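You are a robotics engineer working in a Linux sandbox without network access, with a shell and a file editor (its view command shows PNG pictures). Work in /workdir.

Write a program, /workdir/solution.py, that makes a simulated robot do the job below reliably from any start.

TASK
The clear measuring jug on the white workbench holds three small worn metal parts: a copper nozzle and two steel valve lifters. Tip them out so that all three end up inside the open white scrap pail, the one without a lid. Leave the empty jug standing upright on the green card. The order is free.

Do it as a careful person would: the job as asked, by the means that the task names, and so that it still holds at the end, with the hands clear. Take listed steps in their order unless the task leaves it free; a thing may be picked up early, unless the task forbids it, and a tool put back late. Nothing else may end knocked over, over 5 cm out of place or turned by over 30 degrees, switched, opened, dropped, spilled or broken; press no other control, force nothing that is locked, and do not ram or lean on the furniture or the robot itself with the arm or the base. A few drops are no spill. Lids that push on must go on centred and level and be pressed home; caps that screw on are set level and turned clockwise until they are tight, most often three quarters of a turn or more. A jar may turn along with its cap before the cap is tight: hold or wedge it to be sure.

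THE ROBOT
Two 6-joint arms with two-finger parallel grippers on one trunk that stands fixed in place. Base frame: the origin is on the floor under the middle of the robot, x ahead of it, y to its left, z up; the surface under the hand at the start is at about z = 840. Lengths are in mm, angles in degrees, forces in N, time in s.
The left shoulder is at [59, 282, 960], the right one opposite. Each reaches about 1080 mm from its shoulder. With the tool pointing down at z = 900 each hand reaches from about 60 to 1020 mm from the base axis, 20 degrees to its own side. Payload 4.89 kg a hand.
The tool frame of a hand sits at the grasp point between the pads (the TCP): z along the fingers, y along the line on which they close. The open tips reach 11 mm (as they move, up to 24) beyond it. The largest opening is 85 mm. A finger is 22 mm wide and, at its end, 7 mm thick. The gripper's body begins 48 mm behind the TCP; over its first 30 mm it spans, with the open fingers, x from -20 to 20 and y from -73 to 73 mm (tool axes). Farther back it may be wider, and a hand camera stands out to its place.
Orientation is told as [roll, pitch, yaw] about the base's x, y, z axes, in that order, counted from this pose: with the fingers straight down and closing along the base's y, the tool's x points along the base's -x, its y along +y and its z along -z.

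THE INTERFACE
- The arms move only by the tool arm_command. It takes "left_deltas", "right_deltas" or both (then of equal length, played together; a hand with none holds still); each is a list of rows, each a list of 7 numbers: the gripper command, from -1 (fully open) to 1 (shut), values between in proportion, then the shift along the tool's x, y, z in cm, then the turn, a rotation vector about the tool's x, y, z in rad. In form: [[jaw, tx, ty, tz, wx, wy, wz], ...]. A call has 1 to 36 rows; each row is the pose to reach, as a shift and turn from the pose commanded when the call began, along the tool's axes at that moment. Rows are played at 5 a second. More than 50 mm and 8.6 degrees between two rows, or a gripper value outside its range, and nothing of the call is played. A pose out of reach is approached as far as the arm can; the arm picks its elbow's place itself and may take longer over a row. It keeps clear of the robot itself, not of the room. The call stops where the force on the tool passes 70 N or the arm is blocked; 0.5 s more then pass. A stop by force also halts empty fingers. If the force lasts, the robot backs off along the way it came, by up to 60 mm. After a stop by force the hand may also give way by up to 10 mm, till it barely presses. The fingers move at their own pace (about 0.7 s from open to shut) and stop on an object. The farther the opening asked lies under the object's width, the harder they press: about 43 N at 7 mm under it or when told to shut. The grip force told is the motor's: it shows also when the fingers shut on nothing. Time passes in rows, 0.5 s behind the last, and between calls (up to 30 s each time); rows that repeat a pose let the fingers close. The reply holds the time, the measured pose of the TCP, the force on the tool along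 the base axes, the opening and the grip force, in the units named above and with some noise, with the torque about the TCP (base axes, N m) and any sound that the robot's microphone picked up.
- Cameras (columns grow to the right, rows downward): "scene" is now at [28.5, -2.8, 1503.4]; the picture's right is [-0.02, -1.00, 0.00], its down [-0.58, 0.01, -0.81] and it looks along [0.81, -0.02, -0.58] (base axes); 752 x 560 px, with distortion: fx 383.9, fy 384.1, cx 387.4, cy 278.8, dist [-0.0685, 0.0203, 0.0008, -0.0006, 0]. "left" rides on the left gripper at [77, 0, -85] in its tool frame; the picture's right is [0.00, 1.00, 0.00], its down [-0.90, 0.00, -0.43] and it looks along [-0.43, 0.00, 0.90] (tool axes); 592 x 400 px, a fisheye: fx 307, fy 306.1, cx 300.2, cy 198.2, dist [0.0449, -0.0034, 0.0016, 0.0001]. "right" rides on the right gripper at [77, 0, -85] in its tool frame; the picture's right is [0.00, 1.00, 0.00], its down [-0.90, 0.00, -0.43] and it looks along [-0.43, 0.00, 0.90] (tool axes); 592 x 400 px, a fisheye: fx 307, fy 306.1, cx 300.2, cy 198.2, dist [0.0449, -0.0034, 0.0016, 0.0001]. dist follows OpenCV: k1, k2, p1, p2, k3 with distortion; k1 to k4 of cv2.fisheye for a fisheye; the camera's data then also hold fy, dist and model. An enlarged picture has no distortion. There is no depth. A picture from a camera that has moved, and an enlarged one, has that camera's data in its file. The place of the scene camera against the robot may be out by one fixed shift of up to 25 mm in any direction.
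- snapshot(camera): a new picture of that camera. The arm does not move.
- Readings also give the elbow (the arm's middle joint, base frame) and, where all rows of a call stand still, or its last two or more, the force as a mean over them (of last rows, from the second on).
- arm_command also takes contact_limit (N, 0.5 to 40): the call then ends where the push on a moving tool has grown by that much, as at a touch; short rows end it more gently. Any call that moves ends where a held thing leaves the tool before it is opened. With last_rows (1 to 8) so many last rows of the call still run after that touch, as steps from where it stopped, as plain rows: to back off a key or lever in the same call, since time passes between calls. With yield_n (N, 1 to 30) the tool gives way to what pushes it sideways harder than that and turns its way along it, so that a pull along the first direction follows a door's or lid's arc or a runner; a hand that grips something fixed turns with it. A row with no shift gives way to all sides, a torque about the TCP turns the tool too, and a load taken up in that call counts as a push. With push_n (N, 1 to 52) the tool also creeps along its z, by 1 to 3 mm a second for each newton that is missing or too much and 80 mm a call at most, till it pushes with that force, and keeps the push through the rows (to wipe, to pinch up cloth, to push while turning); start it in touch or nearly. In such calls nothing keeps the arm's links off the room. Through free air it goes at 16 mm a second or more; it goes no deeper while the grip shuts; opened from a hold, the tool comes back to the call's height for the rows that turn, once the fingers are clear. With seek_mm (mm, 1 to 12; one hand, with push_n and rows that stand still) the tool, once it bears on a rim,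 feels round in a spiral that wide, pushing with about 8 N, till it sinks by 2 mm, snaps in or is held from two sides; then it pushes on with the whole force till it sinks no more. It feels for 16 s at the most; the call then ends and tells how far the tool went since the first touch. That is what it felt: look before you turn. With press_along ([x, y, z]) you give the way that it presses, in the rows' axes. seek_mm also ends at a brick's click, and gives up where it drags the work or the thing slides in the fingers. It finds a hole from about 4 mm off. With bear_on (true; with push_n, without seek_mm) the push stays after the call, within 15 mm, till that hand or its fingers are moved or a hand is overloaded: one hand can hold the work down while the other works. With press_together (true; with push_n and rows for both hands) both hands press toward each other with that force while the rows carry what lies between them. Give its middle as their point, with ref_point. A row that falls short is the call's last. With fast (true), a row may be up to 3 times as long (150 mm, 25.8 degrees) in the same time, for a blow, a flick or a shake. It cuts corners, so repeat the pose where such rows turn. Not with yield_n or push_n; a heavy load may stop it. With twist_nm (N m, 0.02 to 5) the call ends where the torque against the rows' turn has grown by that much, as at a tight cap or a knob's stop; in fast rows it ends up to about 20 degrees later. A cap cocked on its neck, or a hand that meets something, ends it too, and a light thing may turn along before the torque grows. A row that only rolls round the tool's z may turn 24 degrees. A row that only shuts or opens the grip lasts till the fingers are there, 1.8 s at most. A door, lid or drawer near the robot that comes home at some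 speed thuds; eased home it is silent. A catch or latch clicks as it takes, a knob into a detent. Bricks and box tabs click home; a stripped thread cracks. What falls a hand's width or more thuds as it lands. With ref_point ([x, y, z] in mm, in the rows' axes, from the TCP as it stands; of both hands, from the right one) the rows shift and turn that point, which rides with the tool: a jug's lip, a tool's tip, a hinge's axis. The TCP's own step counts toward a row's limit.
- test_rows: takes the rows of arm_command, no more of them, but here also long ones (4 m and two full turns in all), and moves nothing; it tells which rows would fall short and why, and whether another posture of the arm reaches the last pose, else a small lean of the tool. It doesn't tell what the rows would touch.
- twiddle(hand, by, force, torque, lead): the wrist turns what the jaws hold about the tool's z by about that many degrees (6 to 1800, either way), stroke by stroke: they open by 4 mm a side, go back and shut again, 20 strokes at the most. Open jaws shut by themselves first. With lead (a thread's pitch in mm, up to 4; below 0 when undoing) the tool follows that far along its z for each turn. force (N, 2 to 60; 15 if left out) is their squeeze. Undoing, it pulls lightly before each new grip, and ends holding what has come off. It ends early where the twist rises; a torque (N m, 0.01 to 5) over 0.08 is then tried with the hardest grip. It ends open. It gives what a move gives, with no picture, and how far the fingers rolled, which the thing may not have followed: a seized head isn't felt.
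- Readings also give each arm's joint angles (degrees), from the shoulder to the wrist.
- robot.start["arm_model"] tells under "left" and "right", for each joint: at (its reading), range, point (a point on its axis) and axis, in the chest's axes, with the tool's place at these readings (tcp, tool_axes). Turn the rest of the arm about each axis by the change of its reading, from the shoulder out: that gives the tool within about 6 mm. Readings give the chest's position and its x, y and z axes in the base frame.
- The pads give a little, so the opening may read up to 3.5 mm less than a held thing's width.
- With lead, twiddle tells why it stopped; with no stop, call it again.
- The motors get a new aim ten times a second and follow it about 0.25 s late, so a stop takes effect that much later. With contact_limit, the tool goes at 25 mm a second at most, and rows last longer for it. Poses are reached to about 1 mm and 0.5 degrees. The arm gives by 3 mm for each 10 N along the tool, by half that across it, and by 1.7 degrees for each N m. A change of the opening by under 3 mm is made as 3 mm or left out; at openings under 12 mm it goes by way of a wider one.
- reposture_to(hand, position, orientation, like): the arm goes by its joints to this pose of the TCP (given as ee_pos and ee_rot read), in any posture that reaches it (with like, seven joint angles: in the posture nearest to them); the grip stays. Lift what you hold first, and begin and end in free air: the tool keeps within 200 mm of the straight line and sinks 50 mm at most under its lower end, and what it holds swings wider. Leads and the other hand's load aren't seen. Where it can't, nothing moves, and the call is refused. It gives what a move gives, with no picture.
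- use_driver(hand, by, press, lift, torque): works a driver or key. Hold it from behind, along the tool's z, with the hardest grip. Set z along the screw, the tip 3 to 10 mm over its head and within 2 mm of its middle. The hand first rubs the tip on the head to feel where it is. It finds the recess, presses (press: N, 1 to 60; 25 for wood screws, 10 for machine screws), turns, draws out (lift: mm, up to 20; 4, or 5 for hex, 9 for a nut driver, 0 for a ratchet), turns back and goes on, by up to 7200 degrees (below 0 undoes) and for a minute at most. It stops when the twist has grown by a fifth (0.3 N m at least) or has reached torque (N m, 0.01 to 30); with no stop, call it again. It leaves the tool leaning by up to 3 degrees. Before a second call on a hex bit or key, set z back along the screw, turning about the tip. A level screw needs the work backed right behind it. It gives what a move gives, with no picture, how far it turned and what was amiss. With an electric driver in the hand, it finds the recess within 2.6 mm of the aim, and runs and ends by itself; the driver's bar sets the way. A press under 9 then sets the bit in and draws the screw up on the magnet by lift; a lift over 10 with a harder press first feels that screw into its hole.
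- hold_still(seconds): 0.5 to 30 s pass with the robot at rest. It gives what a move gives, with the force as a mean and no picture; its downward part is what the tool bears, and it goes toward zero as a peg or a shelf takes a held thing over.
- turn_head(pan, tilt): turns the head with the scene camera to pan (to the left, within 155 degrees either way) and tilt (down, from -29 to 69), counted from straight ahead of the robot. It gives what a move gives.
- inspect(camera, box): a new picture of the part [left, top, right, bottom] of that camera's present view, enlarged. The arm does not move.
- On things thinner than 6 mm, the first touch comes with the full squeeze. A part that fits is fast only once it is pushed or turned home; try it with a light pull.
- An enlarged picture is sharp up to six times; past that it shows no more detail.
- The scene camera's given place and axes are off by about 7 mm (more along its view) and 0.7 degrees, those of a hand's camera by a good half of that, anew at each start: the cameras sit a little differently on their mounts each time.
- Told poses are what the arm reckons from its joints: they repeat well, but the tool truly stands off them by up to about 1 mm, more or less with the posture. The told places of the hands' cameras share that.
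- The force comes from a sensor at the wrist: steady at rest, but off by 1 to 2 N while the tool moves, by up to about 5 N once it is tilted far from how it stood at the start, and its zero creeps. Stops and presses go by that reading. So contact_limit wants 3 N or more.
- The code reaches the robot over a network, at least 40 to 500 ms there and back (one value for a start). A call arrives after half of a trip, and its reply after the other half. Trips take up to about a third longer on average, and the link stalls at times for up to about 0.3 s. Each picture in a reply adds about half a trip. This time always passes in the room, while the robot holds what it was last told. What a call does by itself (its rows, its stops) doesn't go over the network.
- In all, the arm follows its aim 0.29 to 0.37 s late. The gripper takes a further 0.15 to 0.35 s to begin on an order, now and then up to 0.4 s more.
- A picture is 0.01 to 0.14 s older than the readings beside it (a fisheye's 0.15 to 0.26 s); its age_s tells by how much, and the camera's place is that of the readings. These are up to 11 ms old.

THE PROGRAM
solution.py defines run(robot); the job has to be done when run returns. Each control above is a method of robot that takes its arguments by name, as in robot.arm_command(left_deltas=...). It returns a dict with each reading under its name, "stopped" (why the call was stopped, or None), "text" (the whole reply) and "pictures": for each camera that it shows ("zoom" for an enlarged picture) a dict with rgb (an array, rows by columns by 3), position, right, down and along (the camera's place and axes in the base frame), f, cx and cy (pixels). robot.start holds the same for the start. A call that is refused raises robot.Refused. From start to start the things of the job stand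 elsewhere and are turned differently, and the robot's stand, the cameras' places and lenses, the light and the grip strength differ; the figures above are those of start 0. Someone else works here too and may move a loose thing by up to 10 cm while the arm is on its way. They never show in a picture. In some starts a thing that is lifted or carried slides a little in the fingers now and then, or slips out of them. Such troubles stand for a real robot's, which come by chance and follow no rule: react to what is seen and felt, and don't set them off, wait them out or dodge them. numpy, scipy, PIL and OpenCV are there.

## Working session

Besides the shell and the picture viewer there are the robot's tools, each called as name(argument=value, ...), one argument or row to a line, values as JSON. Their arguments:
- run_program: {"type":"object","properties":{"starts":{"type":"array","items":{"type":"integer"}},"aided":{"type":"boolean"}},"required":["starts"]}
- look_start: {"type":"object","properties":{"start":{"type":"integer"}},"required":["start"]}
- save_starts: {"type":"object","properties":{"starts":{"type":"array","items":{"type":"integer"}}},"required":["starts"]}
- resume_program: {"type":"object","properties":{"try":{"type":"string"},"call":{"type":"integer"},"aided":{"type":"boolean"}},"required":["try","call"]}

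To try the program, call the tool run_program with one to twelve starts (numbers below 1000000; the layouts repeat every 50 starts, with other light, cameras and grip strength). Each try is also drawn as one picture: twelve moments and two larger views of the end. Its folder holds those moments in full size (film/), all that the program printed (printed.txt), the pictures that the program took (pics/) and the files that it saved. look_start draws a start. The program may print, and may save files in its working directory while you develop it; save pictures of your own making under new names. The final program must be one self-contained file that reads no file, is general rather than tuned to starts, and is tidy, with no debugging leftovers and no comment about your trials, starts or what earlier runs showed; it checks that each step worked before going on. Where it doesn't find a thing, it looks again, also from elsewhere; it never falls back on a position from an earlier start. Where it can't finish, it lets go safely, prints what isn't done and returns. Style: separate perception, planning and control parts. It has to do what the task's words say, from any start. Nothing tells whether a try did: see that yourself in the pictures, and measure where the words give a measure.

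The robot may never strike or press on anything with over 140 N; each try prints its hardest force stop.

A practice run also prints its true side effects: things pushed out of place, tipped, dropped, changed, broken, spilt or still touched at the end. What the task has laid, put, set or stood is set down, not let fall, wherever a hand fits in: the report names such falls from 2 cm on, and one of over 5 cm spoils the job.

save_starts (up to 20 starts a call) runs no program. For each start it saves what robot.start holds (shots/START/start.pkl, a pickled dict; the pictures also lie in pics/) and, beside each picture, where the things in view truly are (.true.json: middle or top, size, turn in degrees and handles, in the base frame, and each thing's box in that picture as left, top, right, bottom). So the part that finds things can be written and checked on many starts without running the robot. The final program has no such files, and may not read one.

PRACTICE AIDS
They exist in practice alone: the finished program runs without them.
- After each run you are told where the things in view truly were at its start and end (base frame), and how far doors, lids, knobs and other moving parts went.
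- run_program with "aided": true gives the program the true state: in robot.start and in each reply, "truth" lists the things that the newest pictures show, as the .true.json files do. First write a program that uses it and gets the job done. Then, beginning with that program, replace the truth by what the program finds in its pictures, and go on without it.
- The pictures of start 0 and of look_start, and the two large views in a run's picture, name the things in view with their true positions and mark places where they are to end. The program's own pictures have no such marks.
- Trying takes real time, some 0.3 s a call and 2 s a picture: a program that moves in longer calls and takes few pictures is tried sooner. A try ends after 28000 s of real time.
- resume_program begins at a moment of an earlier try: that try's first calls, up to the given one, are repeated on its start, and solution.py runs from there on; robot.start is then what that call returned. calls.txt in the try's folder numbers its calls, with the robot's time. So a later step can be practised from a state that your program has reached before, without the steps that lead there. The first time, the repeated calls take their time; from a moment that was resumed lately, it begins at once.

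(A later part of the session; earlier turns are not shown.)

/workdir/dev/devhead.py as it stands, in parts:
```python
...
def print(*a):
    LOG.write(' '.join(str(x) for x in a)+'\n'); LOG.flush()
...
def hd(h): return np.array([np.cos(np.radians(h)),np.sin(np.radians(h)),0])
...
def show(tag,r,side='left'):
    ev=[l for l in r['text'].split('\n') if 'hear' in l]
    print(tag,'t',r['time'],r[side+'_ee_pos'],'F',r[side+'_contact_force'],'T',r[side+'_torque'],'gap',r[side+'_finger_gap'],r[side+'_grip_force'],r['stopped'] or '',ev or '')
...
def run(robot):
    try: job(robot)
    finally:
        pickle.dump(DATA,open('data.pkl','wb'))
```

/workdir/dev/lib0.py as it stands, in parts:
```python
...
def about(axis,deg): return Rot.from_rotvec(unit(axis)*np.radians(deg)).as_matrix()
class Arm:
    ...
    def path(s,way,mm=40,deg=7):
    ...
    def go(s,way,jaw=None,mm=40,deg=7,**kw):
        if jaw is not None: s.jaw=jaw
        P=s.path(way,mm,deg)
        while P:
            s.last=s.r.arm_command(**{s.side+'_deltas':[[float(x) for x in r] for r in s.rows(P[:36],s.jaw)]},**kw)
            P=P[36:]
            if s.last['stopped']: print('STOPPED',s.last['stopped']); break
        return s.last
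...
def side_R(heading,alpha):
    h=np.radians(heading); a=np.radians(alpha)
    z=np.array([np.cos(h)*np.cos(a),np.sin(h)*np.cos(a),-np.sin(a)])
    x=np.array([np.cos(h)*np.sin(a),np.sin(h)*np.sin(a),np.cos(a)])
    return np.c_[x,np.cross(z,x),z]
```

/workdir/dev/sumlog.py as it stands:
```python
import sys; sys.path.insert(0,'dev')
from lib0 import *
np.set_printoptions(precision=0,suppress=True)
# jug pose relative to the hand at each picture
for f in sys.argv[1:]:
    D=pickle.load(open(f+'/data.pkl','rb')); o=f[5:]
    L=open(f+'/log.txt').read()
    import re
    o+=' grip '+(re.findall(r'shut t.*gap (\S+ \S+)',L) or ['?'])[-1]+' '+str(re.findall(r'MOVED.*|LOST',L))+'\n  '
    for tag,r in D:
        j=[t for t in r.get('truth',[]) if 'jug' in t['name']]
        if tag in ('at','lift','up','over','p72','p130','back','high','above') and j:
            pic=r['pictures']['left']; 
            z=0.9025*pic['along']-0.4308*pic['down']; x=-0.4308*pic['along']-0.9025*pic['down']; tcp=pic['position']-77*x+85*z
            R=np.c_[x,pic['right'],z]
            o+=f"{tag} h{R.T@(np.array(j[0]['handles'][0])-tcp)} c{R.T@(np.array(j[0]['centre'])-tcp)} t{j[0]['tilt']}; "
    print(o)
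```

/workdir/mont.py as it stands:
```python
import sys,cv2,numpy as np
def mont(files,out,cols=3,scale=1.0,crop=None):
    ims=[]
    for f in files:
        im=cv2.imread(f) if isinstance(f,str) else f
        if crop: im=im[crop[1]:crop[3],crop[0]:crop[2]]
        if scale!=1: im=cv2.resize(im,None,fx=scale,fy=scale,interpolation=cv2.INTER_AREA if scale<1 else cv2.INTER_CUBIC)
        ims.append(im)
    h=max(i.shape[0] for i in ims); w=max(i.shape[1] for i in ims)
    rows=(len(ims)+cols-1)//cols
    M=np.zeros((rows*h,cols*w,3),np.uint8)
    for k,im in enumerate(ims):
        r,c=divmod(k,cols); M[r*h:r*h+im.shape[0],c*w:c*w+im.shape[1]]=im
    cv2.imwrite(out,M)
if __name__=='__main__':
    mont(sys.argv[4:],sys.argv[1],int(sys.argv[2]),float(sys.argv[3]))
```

```bash
cd /workdir; python3 dev/sumlog.py runs/009_start* | cut -c1-420; for s in 5 9; do grep -h 'w65\|p124\|^\[' runs/009_start$s/log.txt | cut -c1-200; done; cat > dev/show.py <<'E'
import sys; sys.path.insert(0,'dev'); sys.path.insert(0,'.')
import pickle,cv2
from mont import mont
# usage: show.py out cols scale tag,tag run...
out,cols,scale,tags=sys.argv[1],int(sys.argv[2]),float(sys.argv[3]),sys.argv[4].split(',')
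ims=[]
for f in sys.argv[5:]:
    D=pickle.load(open(f+'/data.pkl','rb'))
    for tag,r in D:
        if tag in tags:
            im=list(r['pictures'].values())[0]['rgb'][:,:,::-1].copy()
            im=cv2.resize(im,(592,int(im.shape[0]*592/im.shape[1])),interpolation=cv2.INTER_AREA)
            cv2.putText(im,f.split('_')[-1]+' '+tag,(5,18),0,.6,(0,255,255),1); ims.append(im)
mont(ims,out,cols,scale)
E
python3 dev/show.py v/m1.png 4 0.8 zbench,zjug,ztop,zlook,over,rpail,rpour,spour,high,peer,zpeer,send runs/009_start5
```

```text
009_start10 grip 10.0 25.1 []
  at h[-0.  2.  9.] c[-3. 80. 32.] t0; lift h[-1. -0.  8.] c[-11.  80.  11.] t4; up h[-1.  1.  8.] c[-12.  80.  11.] t3; over h[-1.  0.  8.] c[-13.  80.  11.] t3; p72 h[-0.  0.  9.] c[-11.  81.  11.] t67; p130 h[-1.  0.  8.] c[-11.  80.  11.] t126; back h[-1.  0.  9.] c[-12.  80.  11.] t2; high h[-2.  0.  8.] c[-12.  80.  11.] t3; above h[-2.  0.  9.] c[-12.  80.  10.] t2; 
009_start11 grip 10.1 32.8 []
  at h[-0.  1.  9.] c[-2. 79. 32.] t0; lift h[-1.  0.  9.] c[-11.  80.  11.] t4; up h[-1.  1.  9.] c[-11.  80.  12.] t2; over h[-1.  1. 10.] c[-11.  81.  12.] t3; p72 h[1. 1. 9.] c[-9. 82. 12.] t67; p130 h[ 1.  0. 10.] c[-8. 79. 12.] t126; back h[-1.  1. 10.] c[-11.  81.  12.] t2; high h[-2.  1. 10.] c[-12.  81.  13.] t2; above h[-1.  1.  9.] c[-11.  81.  12.] t2; 
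009_start12 grip 9.9 32.4 []
  at h[1. 1. 8.] c[-2. 79. 31.] t0; lift h[1. 0. 6.] c[-10.  81.  10.] t4; up h[2. 0. 7.] c[-10.  80.   9.] t2; over h[1. 0. 8.] c[-9. 80. 11.] t4; p72 h[ 1. -2.  7.] c[-10.  79.  11.] t67; p130 h[-1. -1.  8.] c[-11.  79.  11.] t126; back h[ 1. -1.  7.] c[-9. 80. 10.] t2; high h[ 1. -0.  7.] c[-10.  79.  10.] t3; above h[ 1. -0.  8.] c[-10.  80.  11.] t3; 
009_start5 grip 9.9 44.0 []
  at h[-0.  1.  9.] c[-2. 78. 32.] t0; lift h[-0.  0.  7.] c[-11.  79.  10.] t4; up h[-1. -1.  7.] c[-11.  79.  10.] t2; over h[-9.  1.  7.] c[-20.  80.  13.] t5; p72 h[-12.  -1.   9.] c[-22.  79.  14.] t67; p130 h[-10.  -1.   6.] c[-20.  78.  10.] t124; back h[-14.   0.   8.] c[-25.  81.  13.] t9; high h[-15.  -0.   8.] c[-24.  80.  13.] t10; above h[-15.   0.   7.] c[-25.  80.  13.] t10; 
009_start8 grip 10.0 33.4 []
  at h[0. 2. 9.] c[-2. 80. 31.] t0; lift h[-1.  0.  8.] c[-11.  81.  11.] t4; up h[-6.  1.  8.] c[-16.  81.  13.] t5; over h[-6. -0.  9.] c[-16.  80.  13.] t5; p72 h[-5.  0.  9.] c[-16.  79.  13.] t67; p130 h[-6. -1.  9.] c[-15.  79.  14.] t125; back h[-8. -0.  9.] c[-17.  80.  15.] t6; high h[-9. -0. 10.] c[-18.  80.  15.] t6; above h[-9. -0.  9.] c[-18.  80.  14.] t6; 
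009_start9 grip 10.1 34.6 []
  at h[0. 1. 9.] c[-2. 78. 32.] t0; lift h[-0.  0.  9.] c[-11.  80.  12.] t3; up h[0. 1. 9.] c[-11.  80.  12.] t3; over h[-0. -0.  9.] c[-11.  80.  12.] t3; p72 h[-1. -0.  9.] c[-11.  80.  12.] t68; p130 h[-1. -1.  9.] c[-11.  80.  12.] t126; back h[-0. -1.  8.] c[-11.  80.  12.] t3; high h[-0. -0.  9.] c[-11.  79.  12.] t2; above h[-0. -1.  9.] c[-10.  79.  12.] t2; 
w65 t 37.9 [1024.0, 237.3, 1218.8] F [1.5, -0.7, -5.1] T [-0.04, -0.06, 0.1] gap 9.7 43.1  
p124 t 49.5 [976.4, 75.3, 1214.2] F [1.4, -0.3, -2.9] T [-0.16, -0.13, 0.05] gap 9.7 43.8  
[] [15.2, 50.4, 0.0, 36.5, 11.1, -99.9, -124.1]
[[1015.0, 103.0, 852.0], [965.0, 54.0, 853.0], [1000.0, 20.0, 853.0]]
w65 t 54.2 [1028.5, 224.6, 1220.1] F [1.5, -0.6, -2.4] T [-0.03, -0.09, 0.1] gap 9.7 43.5  
w65 t 49.5 [963.8, 234.0, 1220.2] F [-1.5, 6.3, -10.7] T [-0.02, -0.88, -0.95] gap 9.7 34.8  
p124 t 63.3 [905.5, 75.1, 1214.0] F [-0.8, 7.1, -9.2] T [0.09, -0.93, -1.03] gap 9.7 34.7  
[] [16.7, 38.5, 0.0, 57.6, 20.5, -101.2, -124.6]
[[928.0, 93.0, 852.0], [928.0, 5.0, 853.0], [987.0, 89.0, 853.0]]
w65 t 69.0 [963.3, 234.0, 1221.9] F [-1.5, 6.3, -8.5] T [-0.04, -0.93, -0.93] gap 9.7 35.4  
```

View /workdir/v/m1.png

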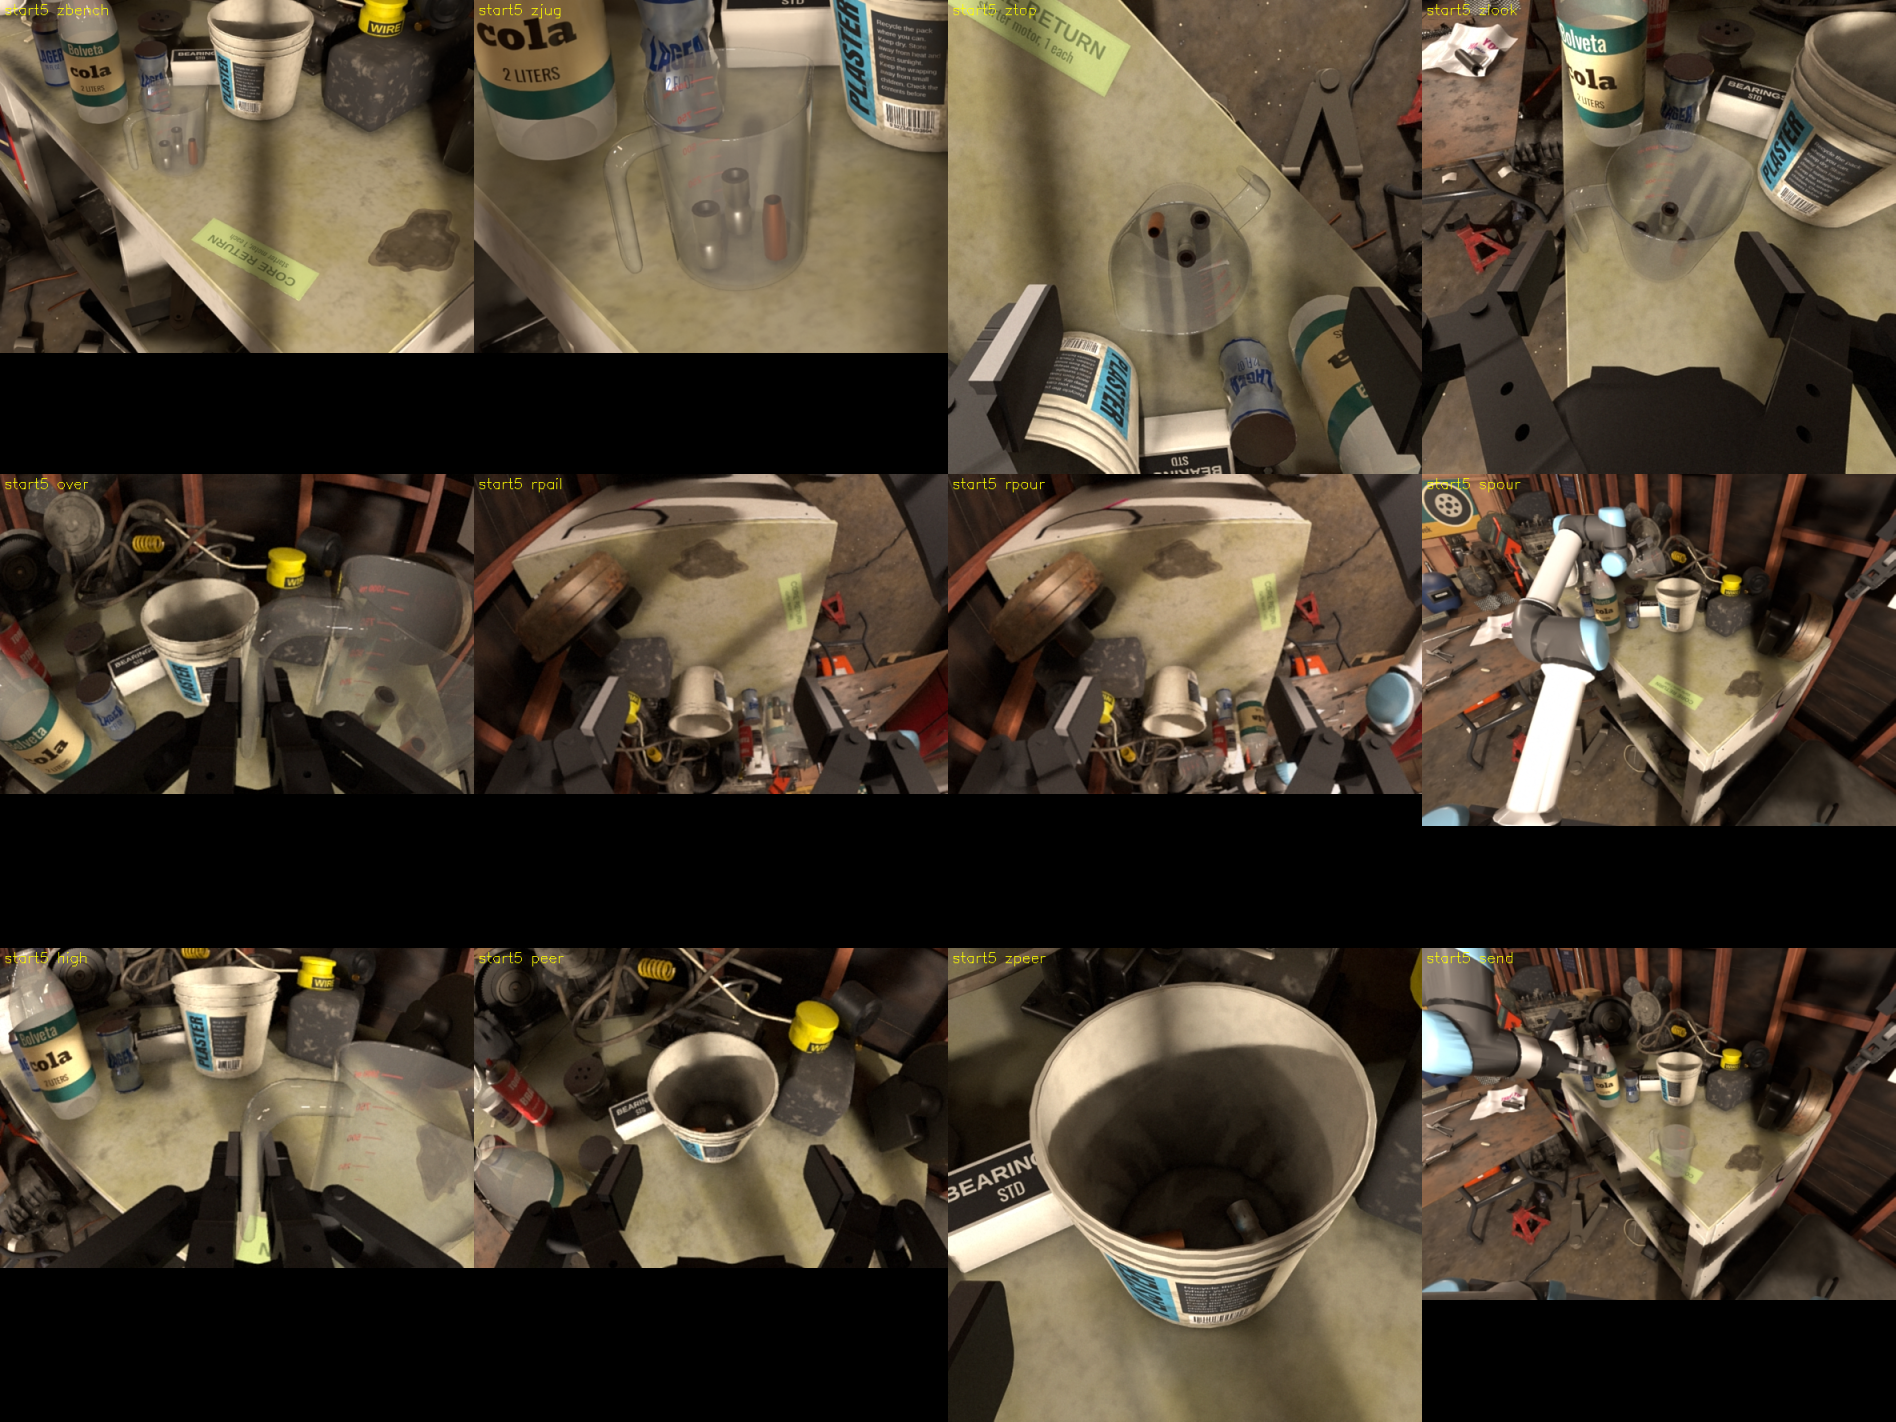

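run_program(
  starts=[4,13,14,15,16,17,18,19,20,21],
  aided=true,
)

```text
start 4: the program ran to its end; ended at 80 s after 53 calls; force stops 0; side effects: none; picture: runs/010_start4/film.png
truly, at the start (base frame, mm): torch nozzle middle [750.0, 134.0, 870.0], turned -45.0 degrees; white scrap pail middle [975.0, 28.0, 937.0], turned -117.0 degrees; valve lifter middle [737.0, 182.0, 869.0], turned -45.0 degrees; valve lifter middle [779.0, 168.0, 869.0], turned -45.0 degrees; measuring jug middle [746.0, 173.0, 912.0], turned 135.0 degrees; green parts card middle [558.0, 60.0, 840.0], turned 79.0 degrees
truly, at the end (base frame, mm): torch nozzle middle [994.0, -35.0, 852.0], turned -179.0 degrees; white scrap pail middle [984.0, 6.0, 937.0], turned -116.0 degrees; valve lifter middle [952.0, 15.0, 853.0], turned 25.0 degrees; valve lifter middle [1013.0, -23.0, 853.0], turned 0.0 degrees; measuring jug middle [558.0, 74.0, 913.0], turned 76.0 degrees; green parts card middle [558.0, 59.0, 840.0], turned 78.0 degrees; black bottle cap middle [892.0, 347.0, 1152.0], turned -82.0 degrees
truly, parts that move: engine fan turns from 0 (shut) to 360 (open) degrees: -0 at the start, -0 to -0 on the way, -0 at the end

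start 13: the program ran to its end; ended at 84 s after 53 calls; force stops 0; side effects: none; picture: runs/010_start13/film.png
truly, at the start (base frame, mm): torch nozzle middle [714.0, 170.0, 870.0], turned -45.0 degrees; white scrap pail middle [940.0, 64.0, 937.0], turned -117.0 degrees; valve lifter middle [701.0, 218.0, 869.0], turned -45.0 degrees; valve lifter middle [744.0, 204.0, 869.0], turned -45.0 degrees; measuring jug middle [711.0, 209.0, 912.0], turned 135.0 degrees; green parts card middle [593.0, 58.0, 840.0], turned -72.0 degrees
truly, at the end (base frame, mm): torch nozzle middle [952.0, 73.0, 852.0], turned 69.0 degrees; white scrap pail middle [933.0, 32.0, 937.0], turned -108.0 degrees; valve lifter middle [911.0, 71.0, 853.0], turned 62.0 degrees; valve lifter middle [932.0, -13.0, 853.0], turned 87.0 degrees; measuring jug middle [597.0, 76.0, 913.0], turned 76.0 degrees; green parts card middle [593.0, 58.0, 840.0], turned -72.0 degrees; black bottle cap middle [856.0, 382.0, 1152.0], turned -82.0 degrees; brake drum hub middle [763.0, -406.0, 980.0], turned -21.0 degrees
truly, parts that move: engine fan turns from 0 (shut) to 360 (open) degrees: -0 at the start, -0 to -0 on the way, -0 at the end

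start 14: the program ran to its end; ended at 85 s after 53 calls; force stops 0; side effects: none; picture: runs/010_start14/film.png
truly, at the start (base frame, mm): torch nozzle middle [714.0, 170.0, 870.0], turned -45.0 degrees; white scrap pail middle [940.0, 64.0, 937.0], turned -117.0 degrees; valve lifter middle [701.0, 218.0, 869.0], turned -45.0 degrees; valve lifter middle [744.0, 204.0, 869.0], turned -45.0 degrees; measuring jug middle [711.0, 208.0, 912.0], turned 135.0 degrees; green parts card middle [473.0, 37.0, 840.0], turned 66.0 degrees
truly, at the end (base frame, mm): torch nozzle middle [875.0, 44.0, 869.0], turned -108.0 degrees; white scrap pail middle [938.0, 54.0, 937.0], turned -113.0 degrees; valve lifter middle [928.0, 37.0, 853.0], turned 165.0 degrees; valve lifter middle [890.0, 92.0, 868.0], turned 63.0 degrees; measuring jug middle [477.0, 53.0, 913.0], turned 75.0 degrees; green parts card middle [473.0, 38.0, 840.0], turned 66.0 degrees; black bottle cap middle [856.0, 382.0, 1152.0], turned -82.0 degrees; brake drum hub middle [763.0, -407.0, 980.0], turned -21.0 degrees
truly, parts that move: engine fan turns from 0 (shut) to 360 (open) degrees: -0 at the start, -0 to -0 on the way, -0 at the end

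start 15: the program ran to its end; ended at 90 s after 53 calls; force stops 0; side effects: none; picture: runs/010_start15/film.png
truly, at the start (base frame, mm): torch nozzle middle [749.0, 135.0, 870.0], turned -45.0 degrees; white scrap pail middle [975.0, 29.0, 937.0], turned -117.0 degrees; valve lifter middle [737.0, 183.0, 869.0], turned -45.0 degrees; valve lifter middle [779.0, 169.0, 869.0], turned -45.0 degrees; measuring jug middle [746.0, 173.0, 912.0], turned 135.0 degrees; green parts card middle [655.0, -117.0, 840.0], turned 125.0 degrees
truly, at the end (base frame, mm): white scrap pail middle [973.0, 27.0, 937.0], turned -117.0 degrees; valve lifter middle [956.0, 11.0, 853.0], turned -62.0 degrees; valve lifter middle [1004.0, -10.0, 853.0], turned -106.0 degrees; measuring jug middle [653.0, -103.0, 913.0], turned 74.0 degrees; green parts card middle [655.0, -117.0, 840.0], turned 125.0 degrees; black bottle cap middle [891.0, 347.0, 1152.0], turned -82.0 degrees
truly, parts that move: engine fan turns from 0 (shut) to 360 (open) degrees: -0 at the start, -0 to -0 on the way, -0 at the end

start 16: the program ran to its end; ended at 75 s after 53 calls; force stops 0; side effects: none; picture: runs/010_start16/film.png
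truly, at the start (base frame, mm): torch nozzle middle [714.0, 170.0, 870.0], turned -45.0 degrees; white scrap pail middle [940.0, 64.0, 937.0], turned -117.0 degrees; valve lifter middle [701.0, 218.0, 869.0], turned -45.0 degrees; valve lifter middle [744.0, 204.0, 869.0], turned -45.0 degrees; measuring jug middle [711.0, 208.0, 912.0], turned 135.0 degrees; green parts card middle [580.0, 76.0, 840.0], turned -87.0 degrees
truly, at the end (base frame, mm): torch nozzle middle [902.0, 52.0, 852.0], turned 92.0 degrees; white scrap pail middle [940.0, 64.0, 937.0], turned -117.0 degrees; valve lifter middle [904.0, 19.0, 853.0], turned 53.0 degrees; valve lifter middle [894.0, 71.0, 853.0], turned 93.0 degrees; measuring jug middle [584.0, 90.0, 913.0], turned 70.0 degrees; green parts card middle [580.0, 76.0, 840.0], turned -87.0 degrees; black bottle cap middle [856.0, 382.0, 1152.0], turned -82.0 degrees; brake drum hub middle [763.0, -407.0, 980.0], turned -21.0 degrees
truly, parts that move: engine fan turns from 0 (shut) to 360 (open) degrees: -0 at the start, -0 to -0 on the way, -0 at the end

start 17: the program ran to its end; ended at 78 s after 53 calls; force stops 0; side effects: none; picture: runs/010_start17/film.png
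truly, at the start (base frame, mm): torch nozzle middle [749.0, 205.0, 870.0], turned -45.0 degrees; white scrap pail middle [975.0, 99.0, 937.0], turned -117.0 degrees; valve lifter middle [737.0, 253.0, 869.0], turned -45.0 degrees; valve lifter middle [779.0, 239.0, 869.0], turned -45.0 degrees; measuring jug middle [746.0, 244.0, 912.0], turned 135.0 degrees; green parts card middle [534.0, 41.0, 840.0], turned -158.0 degrees
truly, at the end (base frame, mm): torch nozzle middle [1019.0, 120.0, 852.0], turned -47.0 degrees; white scrap pail middle [977.0, 99.0, 937.0], turned -117.0 degrees; valve lifter middle [960.0, 142.0, 868.0], turned 4.0 degrees; valve lifter middle [1039.0, 100.0, 868.0], turned 63.0 degrees; measuring jug middle [540.0, 57.0, 913.0], turned 76.0 degrees; green parts card middle [534.0, 41.0, 840.0], turned -158.0 degrees; black bottle cap middle [891.0, 418.0, 1152.0], turned -82.0 degrees; first aid cabinet door middle [605.0, -747.0, 1350.0], turned to 0.0 degrees (shut 0.0, open 105.0)
truly, parts that move: first aid cabinet door turns from 0 (shut) to 105 (open) degrees: 0 at the start, 0 to 0 on the way, 0 at the end; engine fan turns from 0 (shut) to 360 (open) degrees: -0 at the start, -0 to -0 on the way, -0 at the end

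start 18: the program ran to its end; ended at 71 s after 53 calls; force stops 0; side effects: none; picture: runs/010_start18/film.png
truly, at the start (base frame, mm): torch nozzle middle [714.0, 170.0, 870.0], turned -45.0 degrees; white scrap pail middle [940.0, 64.0, 937.0], turned -117.0 degrees; valve lifter middle [701.0, 218.0, 869.0], turned -45.0 degrees; valve lifter middle [744.0, 204.0, 869.0], turned -45.0 degrees; measuring jug middle [711.0, 209.0, 912.0], turned 135.0 degrees; green parts card middle [731.0, 12.0, 840.0], turned -53.0 degrees
truly, at the end (base frame, mm): torch nozzle middle [933.0, 85.0, 852.0], turned -132.0 degrees; white scrap pail middle [944.0, 61.0, 937.0], turned -115.0 degrees; valve lifter middle [971.0, 41.0, 853.0], turned 113.0 degrees; valve lifter middle [1005.0, 64.0, 868.0], turned 48.0 degrees; measuring jug middle [737.0, 29.0, 913.0], turned 75.0 degrees; green parts card middle [731.0, 12.0, 840.0], turned -53.0 degrees; black bottle cap middle [856.0, 382.0, 1152.0], turned -82.0 degrees; brake drum hub middle [763.0, -406.0, 980.0], turned -21.0 degrees
truly, parts that move: engine fan turns from 0 (shut) to 360 (open) degrees: -0 at the start, -0 to -0 on the way, -0 at the end

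start 19: the program ran to its end; ended at 81 s after 53 calls; force stops 0; side effects: none; picture: runs/010_start19/film.png
truly, at the start (base frame, mm): torch nozzle middle [714.0, 170.0, 870.0], turned -45.0 degrees; white scrap pail middle [940.0, 64.0, 937.0], turned -117.0 degrees; valve lifter middle [701.0, 218.0, 869.0], turned -45.0 degrees; valve lifter middle [744.0, 204.0, 869.0], turned -45.0 degrees; measuring jug middle [711.0, 208.0, 912.0], turned 135.0 degrees; green parts card middle [570.0, 16.0, 840.0], turned 102.0 degrees; black bottle cap middle [856.0, 382.0, 1152.0], turned -82.0 degrees
truly, at the end (base frame, mm): torch nozzle middle [930.0, 76.0, 852.0], turned -180.0 degrees; white scrap pail middle [940.0, 58.0, 937.0], turned -116.0 degrees; valve lifter middle [935.0, 14.0, 853.0], turned -171.0 degrees; valve lifter middle [961.0, 98.0, 853.0], turned 159.0 degrees; measuring jug middle [576.0, 31.0, 913.0], turned 75.0 degrees; green parts card middle [570.0, 16.0, 840.0], turned 102.0 degrees; black bottle cap middle [856.0, 382.0, 1152.0], turned -82.0 degrees; brake drum hub middle [763.0, -407.0, 980.0], turned -21.0 degrees
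truly, parts that move: engine fan turns from 0 (shut) to 360 (open) degrees: -0 at the start, -0 to -0 on the way, -0 at the end

start 20: the program ran to its end; ended at 80 s after 53 calls; force stops 0; side effects: none; picture: runs/010_start20/film.png
truly, at the start (base frame, mm): torch nozzle middle [750.0, 205.0, 870.0], turned -45.0 degrees; white scrap pail middle [975.0, 99.0, 937.0], turned -117.0 degrees; valve lifter middle [737.0, 253.0, 869.0], turned -45.0 degrees; valve lifter middle [779.0, 239.0, 869.0], turned -45.0 degrees; measuring jug middle [746.0, 244.0, 912.0], turned 135.0 degrees; green parts card middle [685.0, -46.0, 840.0], turned 15.0 degrees
truly, at the end (base frame, mm): torch nozzle middle [949.0, 106.0, 852.0], turned 118.0 degrees; white scrap pail middle [959.0, 70.0, 937.0], turned -123.0 degrees; valve lifter middle [918.0, 62.0, 853.0], turned -43.0 degrees; valve lifter middle [967.0, 44.0, 853.0], turned 3.0 degrees; measuring jug middle [688.0, -30.0, 913.0], turned 76.0 degrees; green parts card middle [685.0, -46.0, 840.0], turned 15.0 degrees; black bottle cap middle [892.0, 417.0, 1152.0], turned -82.0 degrees; first aid cabinet door middle [605.0, -747.0, 1350.0], turned to 0.0 degrees (shut 0.0, open 105.0)
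truly, parts that move: first aid cabinet door turns from 0 (shut) to 105 (open) degrees: 0 at the start, 0 to 0 on the way, 0 at the end; engine fan turns from 0 (shut) to 360 (open) degrees: -0 at the start, -0 to -0 on the way, -0 at the end

start 21: the program ran to its end; ended at 101 s after 53 calls; force stops 0; side effects: none; picture: runs/010_start21/film.png
truly, at the start (base frame, mm): torch nozzle middle [714.0, 170.0, 870.0], turned -45.0 degrees; white scrap pail middle [940.0, 64.0, 937.0], turned -117.0 degrees; valve lifter middle [701.0, 218.0, 869.0], turned -45.0 degrees; valve lifter middle [744.0, 204.0, 869.0], turned -45.0 degrees; measuring jug middle [711.0, 208.0, 912.0], turned 135.0 degrees; green parts card middle [618.0, 20.0, 840.0], turned -153.0 degrees
truly, at the end (base frame, mm): torch nozzle middle [915.0, 98.0, 852.0], turned 115.0 degrees; white scrap pail middle [938.0, 45.0, 937.0], turned -115.0 degrees; valve lifter middle [959.0, 14.0, 853.0], turned -19.0 degrees; valve lifter middle [944.0, 81.0, 853.0], turned 152.0 degrees; measuring jug middle [622.0, 34.0, 913.0], turned 74.0 degrees; green parts card middle [618.0, 20.0, 840.0], turned -153.0 degrees; black bottle cap middle [856.0, 382.0, 1152.0], turned -82.0 degrees; brake drum hub middle [763.0, -407.0, 980.0], turned -21.0 degrees
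truly, parts that move: engine fan turns from 0 (shut) to 360 (open) degrees: -0 at the start, -0 to -0 on the way, -0 at the end
```

```bash
cd /workdir; grep -n "hold_still" runs/010_start18/calls.txt; sed -n 28,36p runs/010_start18/calls.txt | tr '\n' ';'; cat > dev/e5.py <<'E'
def job(robot):
    L=Arm(robot,'left'); L.last=robot.hold_still(seconds=.5); L.jaw=1
    pc=np.array([940,64,937.]); rim=1035; al=15
    h2=-18; a2=hd(h2); D=hd(h2-90)
    def pour(phi):
        Q=about(D,6*min(1,phi/70))@about(a2,phi); u=Q@Z; d=Q@D
        lip=8*Q@a2+62*u+167*d; heel=8*Q@a2-83*u+147*d
        p=pc-lip-42*D-10*a2; p[2]=rim+np.interp(phi,[90,110],[20,8])-min(lip[2],heel[2])
        return p,Q@side_R(h2,al)
    def rel(r):
        return ' | '.join(f"{t['name'][:3]} {(np.array(t['centre'])-pc)@D:.0f} {(np.array(t['centre'])-pc)@a2:.0f} {t['centre'][2]:.0f} t{t['tilt']}" for t in r['truth'] if t['name'][:7] in ('torch n','valve l','white s'))
    L.go([pour(a) for a in [70,75,80,84,88,91,93]])
    robot.snapshot(camera='left')
    last=''
    for phi in np.arange(94,110,1.):
        L.go([pour(phi)]); print(phi,L.last['time'],rel(L.last))
        for k in range(40):
            r=robot.test_rows(left_deltas=[[1,0,0,0,0,0,0]])
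            if 'truth' not in r: r=robot.snapshot(camera='left')
            s=rel(r)
            if s==last and k>1: break
            print('    ',r.get('time'),s); last=s
E
cat dev/lib0.py dev/devhead.py dev/e5.py > solution.py
```

```text
29:29 35.6 s hold_still
37:37 51.3 s hold_still
28 34.1 s arm_command;29 35.6 s hold_still;30 35.7 s snapshot;31 35.8 s snapshot;32 35.8 s snapshot;33 43.6 s arm_command;34 46.9 s arm_command;35 46.9 s snapshot;36 49.8 s arm_command;
```

resume_program(
  try="runs/010_start18",
  call=30,
  aided=true,
)

```text
start 18: the program ran to its end; ended at 57 s after 94 calls; force stops 0; side effects: jug tipped; jug is still touched; picture: runs/011_start18/film.png
truly, at the start (base frame, mm): torch nozzle middle [714.0, 170.0, 870.0], turned -45.0 degrees; white scrap pail middle [940.0, 64.0, 937.0], turned -117.0 degrees; valve lifter middle [701.0, 218.0, 869.0], turned -45.0 degrees; valve lifter middle [744.0, 204.0, 869.0], turned -45.0 degrees; measuring jug middle [711.0, 209.0, 912.0], turned 135.0 degrees; green parts card middle [731.0, 12.0, 840.0], turned -53.0 degrees
truly, at the end (base frame, mm): torch nozzle middle [931.0, 63.0, 852.0], turned -162.0 degrees; white scrap pail middle [940.0, 64.0, 937.0], turned -117.0 degrees; valve lifter middle [920.0, 101.0, 853.0], turned 115.0 degrees; valve lifter middle [979.0, 36.0, 853.0], turned 142.0 degrees; measuring jug middle [947.0, 151.0, 1150.0], turned -124.0 degrees; green parts card middle [731.0, 12.0, 840.0], turned -53.0 degrees; dented drink can middle [903.0, 280.0, 907.0], turned -82.0 degrees; yellow wire reel middle [1002.0, -179.0, 1026.0], turned -82.0 degrees; cola bottle middle [856.0, 382.0, 992.0], turned -82.0 degrees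; white bearing box middle [1016.0, 199.0, 870.0], turned -82.0 degrees; brake drum hub middle [763.0, -406.0, 980.0], turned -21.0 degrees; water pump middle [1141.0, 310.0, 885.0], turned 25.0 degrees
truly, parts that move: engine fan turns from 0 (shut) to 360 (open) degrees: -0 at the start, -0 to -0 on the way, -0 at the end
```

```bash
cd /workdir; awk '{k=$0; sub(/^ *[^ ]+ +/,"",k); if (k!=p) print; p=k}' runs/011_start18/log.txt | cut -c1-130 | sed -n '1,60p'
```

```text
94.0 40.0 tor -159 -19 1094 t101 | whi 0 0 937 t0 | val -159 -37 1101 t101 | val -160 -0 1100 t101
     None tor -159 -19 1094 t101 | whi 0 0 937 t0 | val -158 -37 1101 t101 | val -160 -0 1100 t101
95.0 41.0 tor -157 -17 1096 t102 | whi 0 0 937 t0 | val -158 -35 1102 t102 | val -158 1 1101 t102
     None tor -158 -17 1096 t102 | whi 0 0 937 t0 | val -158 -35 1102 t102 | val -158 1 1101 t102
96.0 42.1 tor -157 -18 1097 t103 | whi 0 0 937 t0 | val -156 -36 1103 t103 | val -158 0 1102 t102
     None tor -157 -18 1097 t103 | whi 0 0 937 t0 | val -156 -36 1103 t103 | val -157 -1 1102 t102
97.0 43.1 tor -156 -19 1098 t104 | whi 0 0 937 t0 | val -155 -37 1105 t104 | val -156 -1 1104 t104
     None tor -156 -19 1098 t104 | whi 0 0 937 t0 | val -155 -37 1105 t104 | val -156 -1 1104 t104
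98.0 44.1 tor -156 -18 1099 t105 | whi 0 0 937 t0 | val -156 -36 1106 t105 | val -156 -0 1105 t105
     None tor -156 -18 1099 t105 | whi 0 0 937 t0 | val -156 -36 1106 t105 | val -156 -0 1105 t105
     None tor -156 -18 1099 t105 | whi 0 0 937 t0 | val -156 -36 1106 t105 | val -157 -0 1105 t105
99.0 45.3 tor -154 -20 1101 t106 | whi 0 0 937 t0 | val -154 -37 1107 t106 | val -154 -2 1106 t105
     None tor -154 -20 1101 t106 | whi 0 0 937 t0 | val -154 -37 1107 t106 | val -154 -2 1106 t105
     None tor -154 -20 1101 t106 | whi 0 0 937 t0 | val -153 -37 1107 t106 | val -154 -2 1106 t105
100.0 46.3 tor -154 -19 1102 t107 | whi 0 0 937 t0 | val -153 -37 1109 t107 | val -154 -1 1108 t107
     None tor -154 -19 1102 t107 | whi 0 0 937 t0 | val -153 -37 1108 t107 | val -154 -1 1108 t107
     None tor -154 -19 1102 t107 | whi 0 0 937 t0 | val -153 -37 1109 t107 | val -154 -1 1108 t107
101.0 47.4 tor -152 -19 1104 t107 | whi 0 0 937 t0 | val -151 -36 1110 t108 | val -152 -1 1109 t107
     None tor -152 -19 1104 t107 | whi 0 0 937 t0 | val -151 -36 1110 t108 | val -151 -1 1109 t107
     None tor -152 -19 1103 t107 | whi 0 0 937 t0 | val -151 -36 1110 t108 | val -151 -1 1109 t107
102.0 48.4 tor -66 -12 1067 t113 | whi 0 0 937 t0 | val -57 -28 1074 t112 | val -56 3 1076 t112
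     None tor -48 -11 1060 t114 | whi 0 0 937 t0 | val -39 -28 1066 t113 | val -36 4 1068 t116
     None tor -28 -11 1045 t129 | whi 0 0 937 t0 | val -18 -28 1050 t128 | val -14 7 1046 t132
     None tor -12 -11 1018 t146 | whi 0 0 937 t0 | val -1 -28 1020 t143 | val 3 9 1011 t147
     None tor 7 -11 962 t167 | whi 0 0 937 t0 | val 21 -29 960 t163 | val 25 12 946 t166
     None tor 27 -11 882 t171 | whi 0 0 938 t0 | val 43 -29 876 t176 | val 45 15 874 t179
     None tor 38 -10 897 t158 | whi 0 0 937 t0 | val 40 -31 896 t167 | val 43 15 905 t176
     None tor 46 -7 920 t152 | whi 0 0 937 t0 | val 33 -34 913 t141 | val 42 17 922 t169
     None tor 55 -6 918 t140 | whi 0 0 937 t0 | val 27 -38 905 t116 | val 40 19 914 t161
     None tor 58 -7 894 t153 | whi 0 0 937 t0 | val 21 -42 873 t91 | val 39 22 882 t154
     None tor 57 -9 876 t167 | whi 0 0 937 t0 | val 13 -44 862 t74 | val 34 25 883 t142
     None tor 52 -11 894 t162 | whi 0 0 937 t0 | val -2 -49 870 t35 | val 23 30 889 t118
     None tor 49 -12 881 t156 | whi 0 0 937 t0 | val -13 -50 870 t19 | val 14 33 867 t98
     None tor 42 -18 877 t136 | whi 0 0 937 t0 | val -23 -54 870 t21 | val 13 34 867 t98
     None tor 33 -25 875 t113 | whi 0 0 937 t0 | val -30 -55 870 t31 | val 13 34 870 t109
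     None tor 23 -32 853 t94 | whi 0 0 937 t0 | val -30 -50 869 t37 | val 12 35 862 t94
     None tor 23 -31 861 t109 | whi 0 0 937 t0 | val -34 -42 866 t54 | val 11 39 861 t107
     None tor 20 -30 853 t89 | whi 0 0 937 t0 | val -40 -34 854 t88 | val 11 45 857 t92
     None tor 19 -25 855 t100 | whi 0 0 937 t0 | val -36 -33 860 t74 | val 12 46 857 t90
     None tor 14 -22 852 t94 | whi 0 0 937 t0 | val -30 -31 853 t89 | val 14 47 854 t87
     None tor 11 -18 852 t90 | whi 0 0 937 t0 | val -29 -30 853 t90 | val 14 45 853 t90
     None tor 9 -16 852 t90 | whi 0 0 937 t0 | val -29 -30 853 t90 | val 15 46 853 t90
     None tor 8 -14 852 t90 | whi 0 0 937 t0 | val -29 -30 853 t90 | val 14 47 853 t90
     None tor 6 -12 852 t90 | whi 0 0 937 t0 | val -29 -30 853 t90 | val 15 46 853 t90
     None tor 6 -11 852 t90 | whi 0 0 937 t0 | val -29 -30 853 t90 | val 15 46 853 t90
     None tor 5 -10 852 t90 | whi 0 0 937 t0 | val -29 -30 853 t90 | val 15 46 853 t90
     None tor 4 -8 852 t90 | whi 0 0 937 t0 | val -29 -30 853 t90 | val 15 46 853 t90
     None tor 3 -7 852 t90 | whi 0 0 937 t0 | val -29 -30 853 t90 | val 15 46 853 t90
     None tor 4 -9 852 t90 | whi 0 0 937 t0 | val -29 -30 853 t90 | val 15 46 853 t90
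     None tor 4 -8 852 t90 | whi 0 0 937 t0 | val -29 -30 853 t90 | val 15 46 853 t90
103.0 50.8 tor 4 -8 852 t90 | whi 0 0 937 t0 | val -29 -30 853 t90 | val 15 46 853 t90
     None tor 4 -8 852 t90 | whi 0 0 937 t0 | val -29 -30 853 t90 | val 15 46 853 t90
104.0 51.8 tor 4 -8 852 t90 | whi 0 0 937 t0 | val -29 -30 853 t90 | val 15 46 853 t90
     None tor 4 -8 852 t90 | whi 0 0 937 t0 | val -29 -30 853 t90 | val 15 46 853 t90
105.0 52.9 tor 4 -8 852 t90 | whi 0 0 937 t0 | val -29 -30 853 t90 | val 15 46 853 t90
     None tor 4 -8 852 t90 | whi 0 0 937 t0 | val -29 -30 853 t90 | val 15 46 853 t90
106.0 53.9 tor 4 -8 852 t90 | whi 0 0 937 t0 | val -29 -30 853 t90 | val 15 46 853 t90
     None tor 4 -8 852 t90 | whi 0 0 937 t0 | val -29 -30 853 t90 | val 15 46 853 t90
107.0 55.0 tor 4 -8 852 t90 | whi 0 0 937 t0 | val -29 -30 853 t90 | val 15 46 853 t90
     None tor 4 -8 852 t90 | whi 0 0 937 t0 | val -29 -30 853 t90 | val 15 46 853 t90
```

```bash
cd /workdir; cat > dev/data.py <<'E'
import pickle,glob,numpy as np,cv2
def items(tags,runs=None):
    for f in sorted(runs or glob.glob('runs/009_*')+glob.glob('runs/010_*')+glob.glob('runs/007_*')):
        D=pickle.load(open(f+'/data.pkl','rb')); T={}
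        for tag,r in D:
            for t in r.get('truth',[]): T[t['name']]=t
            if tag in tags and r.get('pictures'): yield f[5:],tag,list(r['pictures'].values())[0],dict(T)
def jug_truth(T):
    j=T['measuring jug']; h=np.radians(j['yaw'])
    c=np.array(j['centre'])-15*np.array([np.cos(h),np.sin(h),0]); return np.array([c[0],c[1],j['yaw']])
E
cat > dev/p1.py <<'E'
import numpy as np, cv2
UP=np.array([0,0,1.]); BENCH_Z=840.
def normed(v): return v/np.maximum(np.linalg.norm(v,axis=-1,keepdims=True),1e-9)
def project(pic,P):
    d=np.asarray(P,float)-pic['position']; x,y,z=d@pic['right'],d@pic['down'],d@pic['along']
    k=pic.get('dist'); model=pic.get('model')
    if model=='fisheye':
        r=np.hypot(x,y)+1e-9; t=np.arctan2(r,z); t2=t*t
        g=t*(1+t2*(k[0]+t2*(k[1]+t2*(k[2]+t2*k[3]))))/r; u,v=x*g,y*g
    else:
        z=np.maximum(z,1e-3); u,v=x/z,y/z
        if model=='radial':
            r2=u*u+v*v; g=1+r2*(k[0]+r2*(k[1]+r2*k[4]))
            u,v=u*g+2*k[2]*u*v+k[3]*(r2+2*u*u),v*g+k[2]*(r2+2*v*v)+2*k[3]*u*v
    return np.stack([pic['f']*u+pic['cx'],pic.get('fy',pic['f'])*v+pic['cy']],-1)
E
cat > dev/o1.py <<'E'
import sys; sys.path[:0]=['dev','.']
from p1 import *; from data import *; from mont import mont
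# rectify pictures onto the handle's plane and onto the rim's plane, with a mm grid
ims=[]
def rect(pic,o,e1,e2,a0,a1,b0,b1,s=3.5):
    A,B=np.meshgrid(np.arange(a0,a1,1/s),np.arange(b1,b0,-1/s))
    uv=project(pic,o+A[...,None]*e1+B[...,None]*e2).astype('f4')
    im=cv2.remap(pic['rgb'][:,:,::-1],uv[...,0],uv[...,1],cv2.INTER_CUBIC)
    im=np.clip((im.astype(float)-50)*1.7,0,255).astype('u1')
    for a in range(int(np.ceil(a0/20))*20,a1,20):
        cv2.putText(im,str(a),(int((a-a0)*s)-8,12),0,.4,(0,255,255),1)
        for b in range(int(np.ceil(b0/20))*20,b1,20):
            cv2.circle(im,(int((a-a0)*s),int((b1-b)*s)),1,(255,0,255),-1); cv2.putText(im,str(b),(2,int((b1-b)*s)+4),0,.4,(0,255,255),1)
    return im
for run,tag,pic,T in items(['pre','ztop','zjug'],['runs/010_start18','runs/009_start5']):
    x,y,h=jug_truth(T); o=np.array([x,y,840]); e=np.array([np.cos(np.radians(h)),np.sin(np.radians(h)),0]); f=np.cross(UP,e)
    if tag=='ztop': ims.append(rect(pic,o+145*UP,e,f,-80,110,-80,80,3.2))
    else: ims.append(rect(pic,o,e,UP,-80,110,-10,160,3.2))
mont(ims,'v/m1.png',3)
E
python3 dev/o1.py
```

```text
(no output)
```

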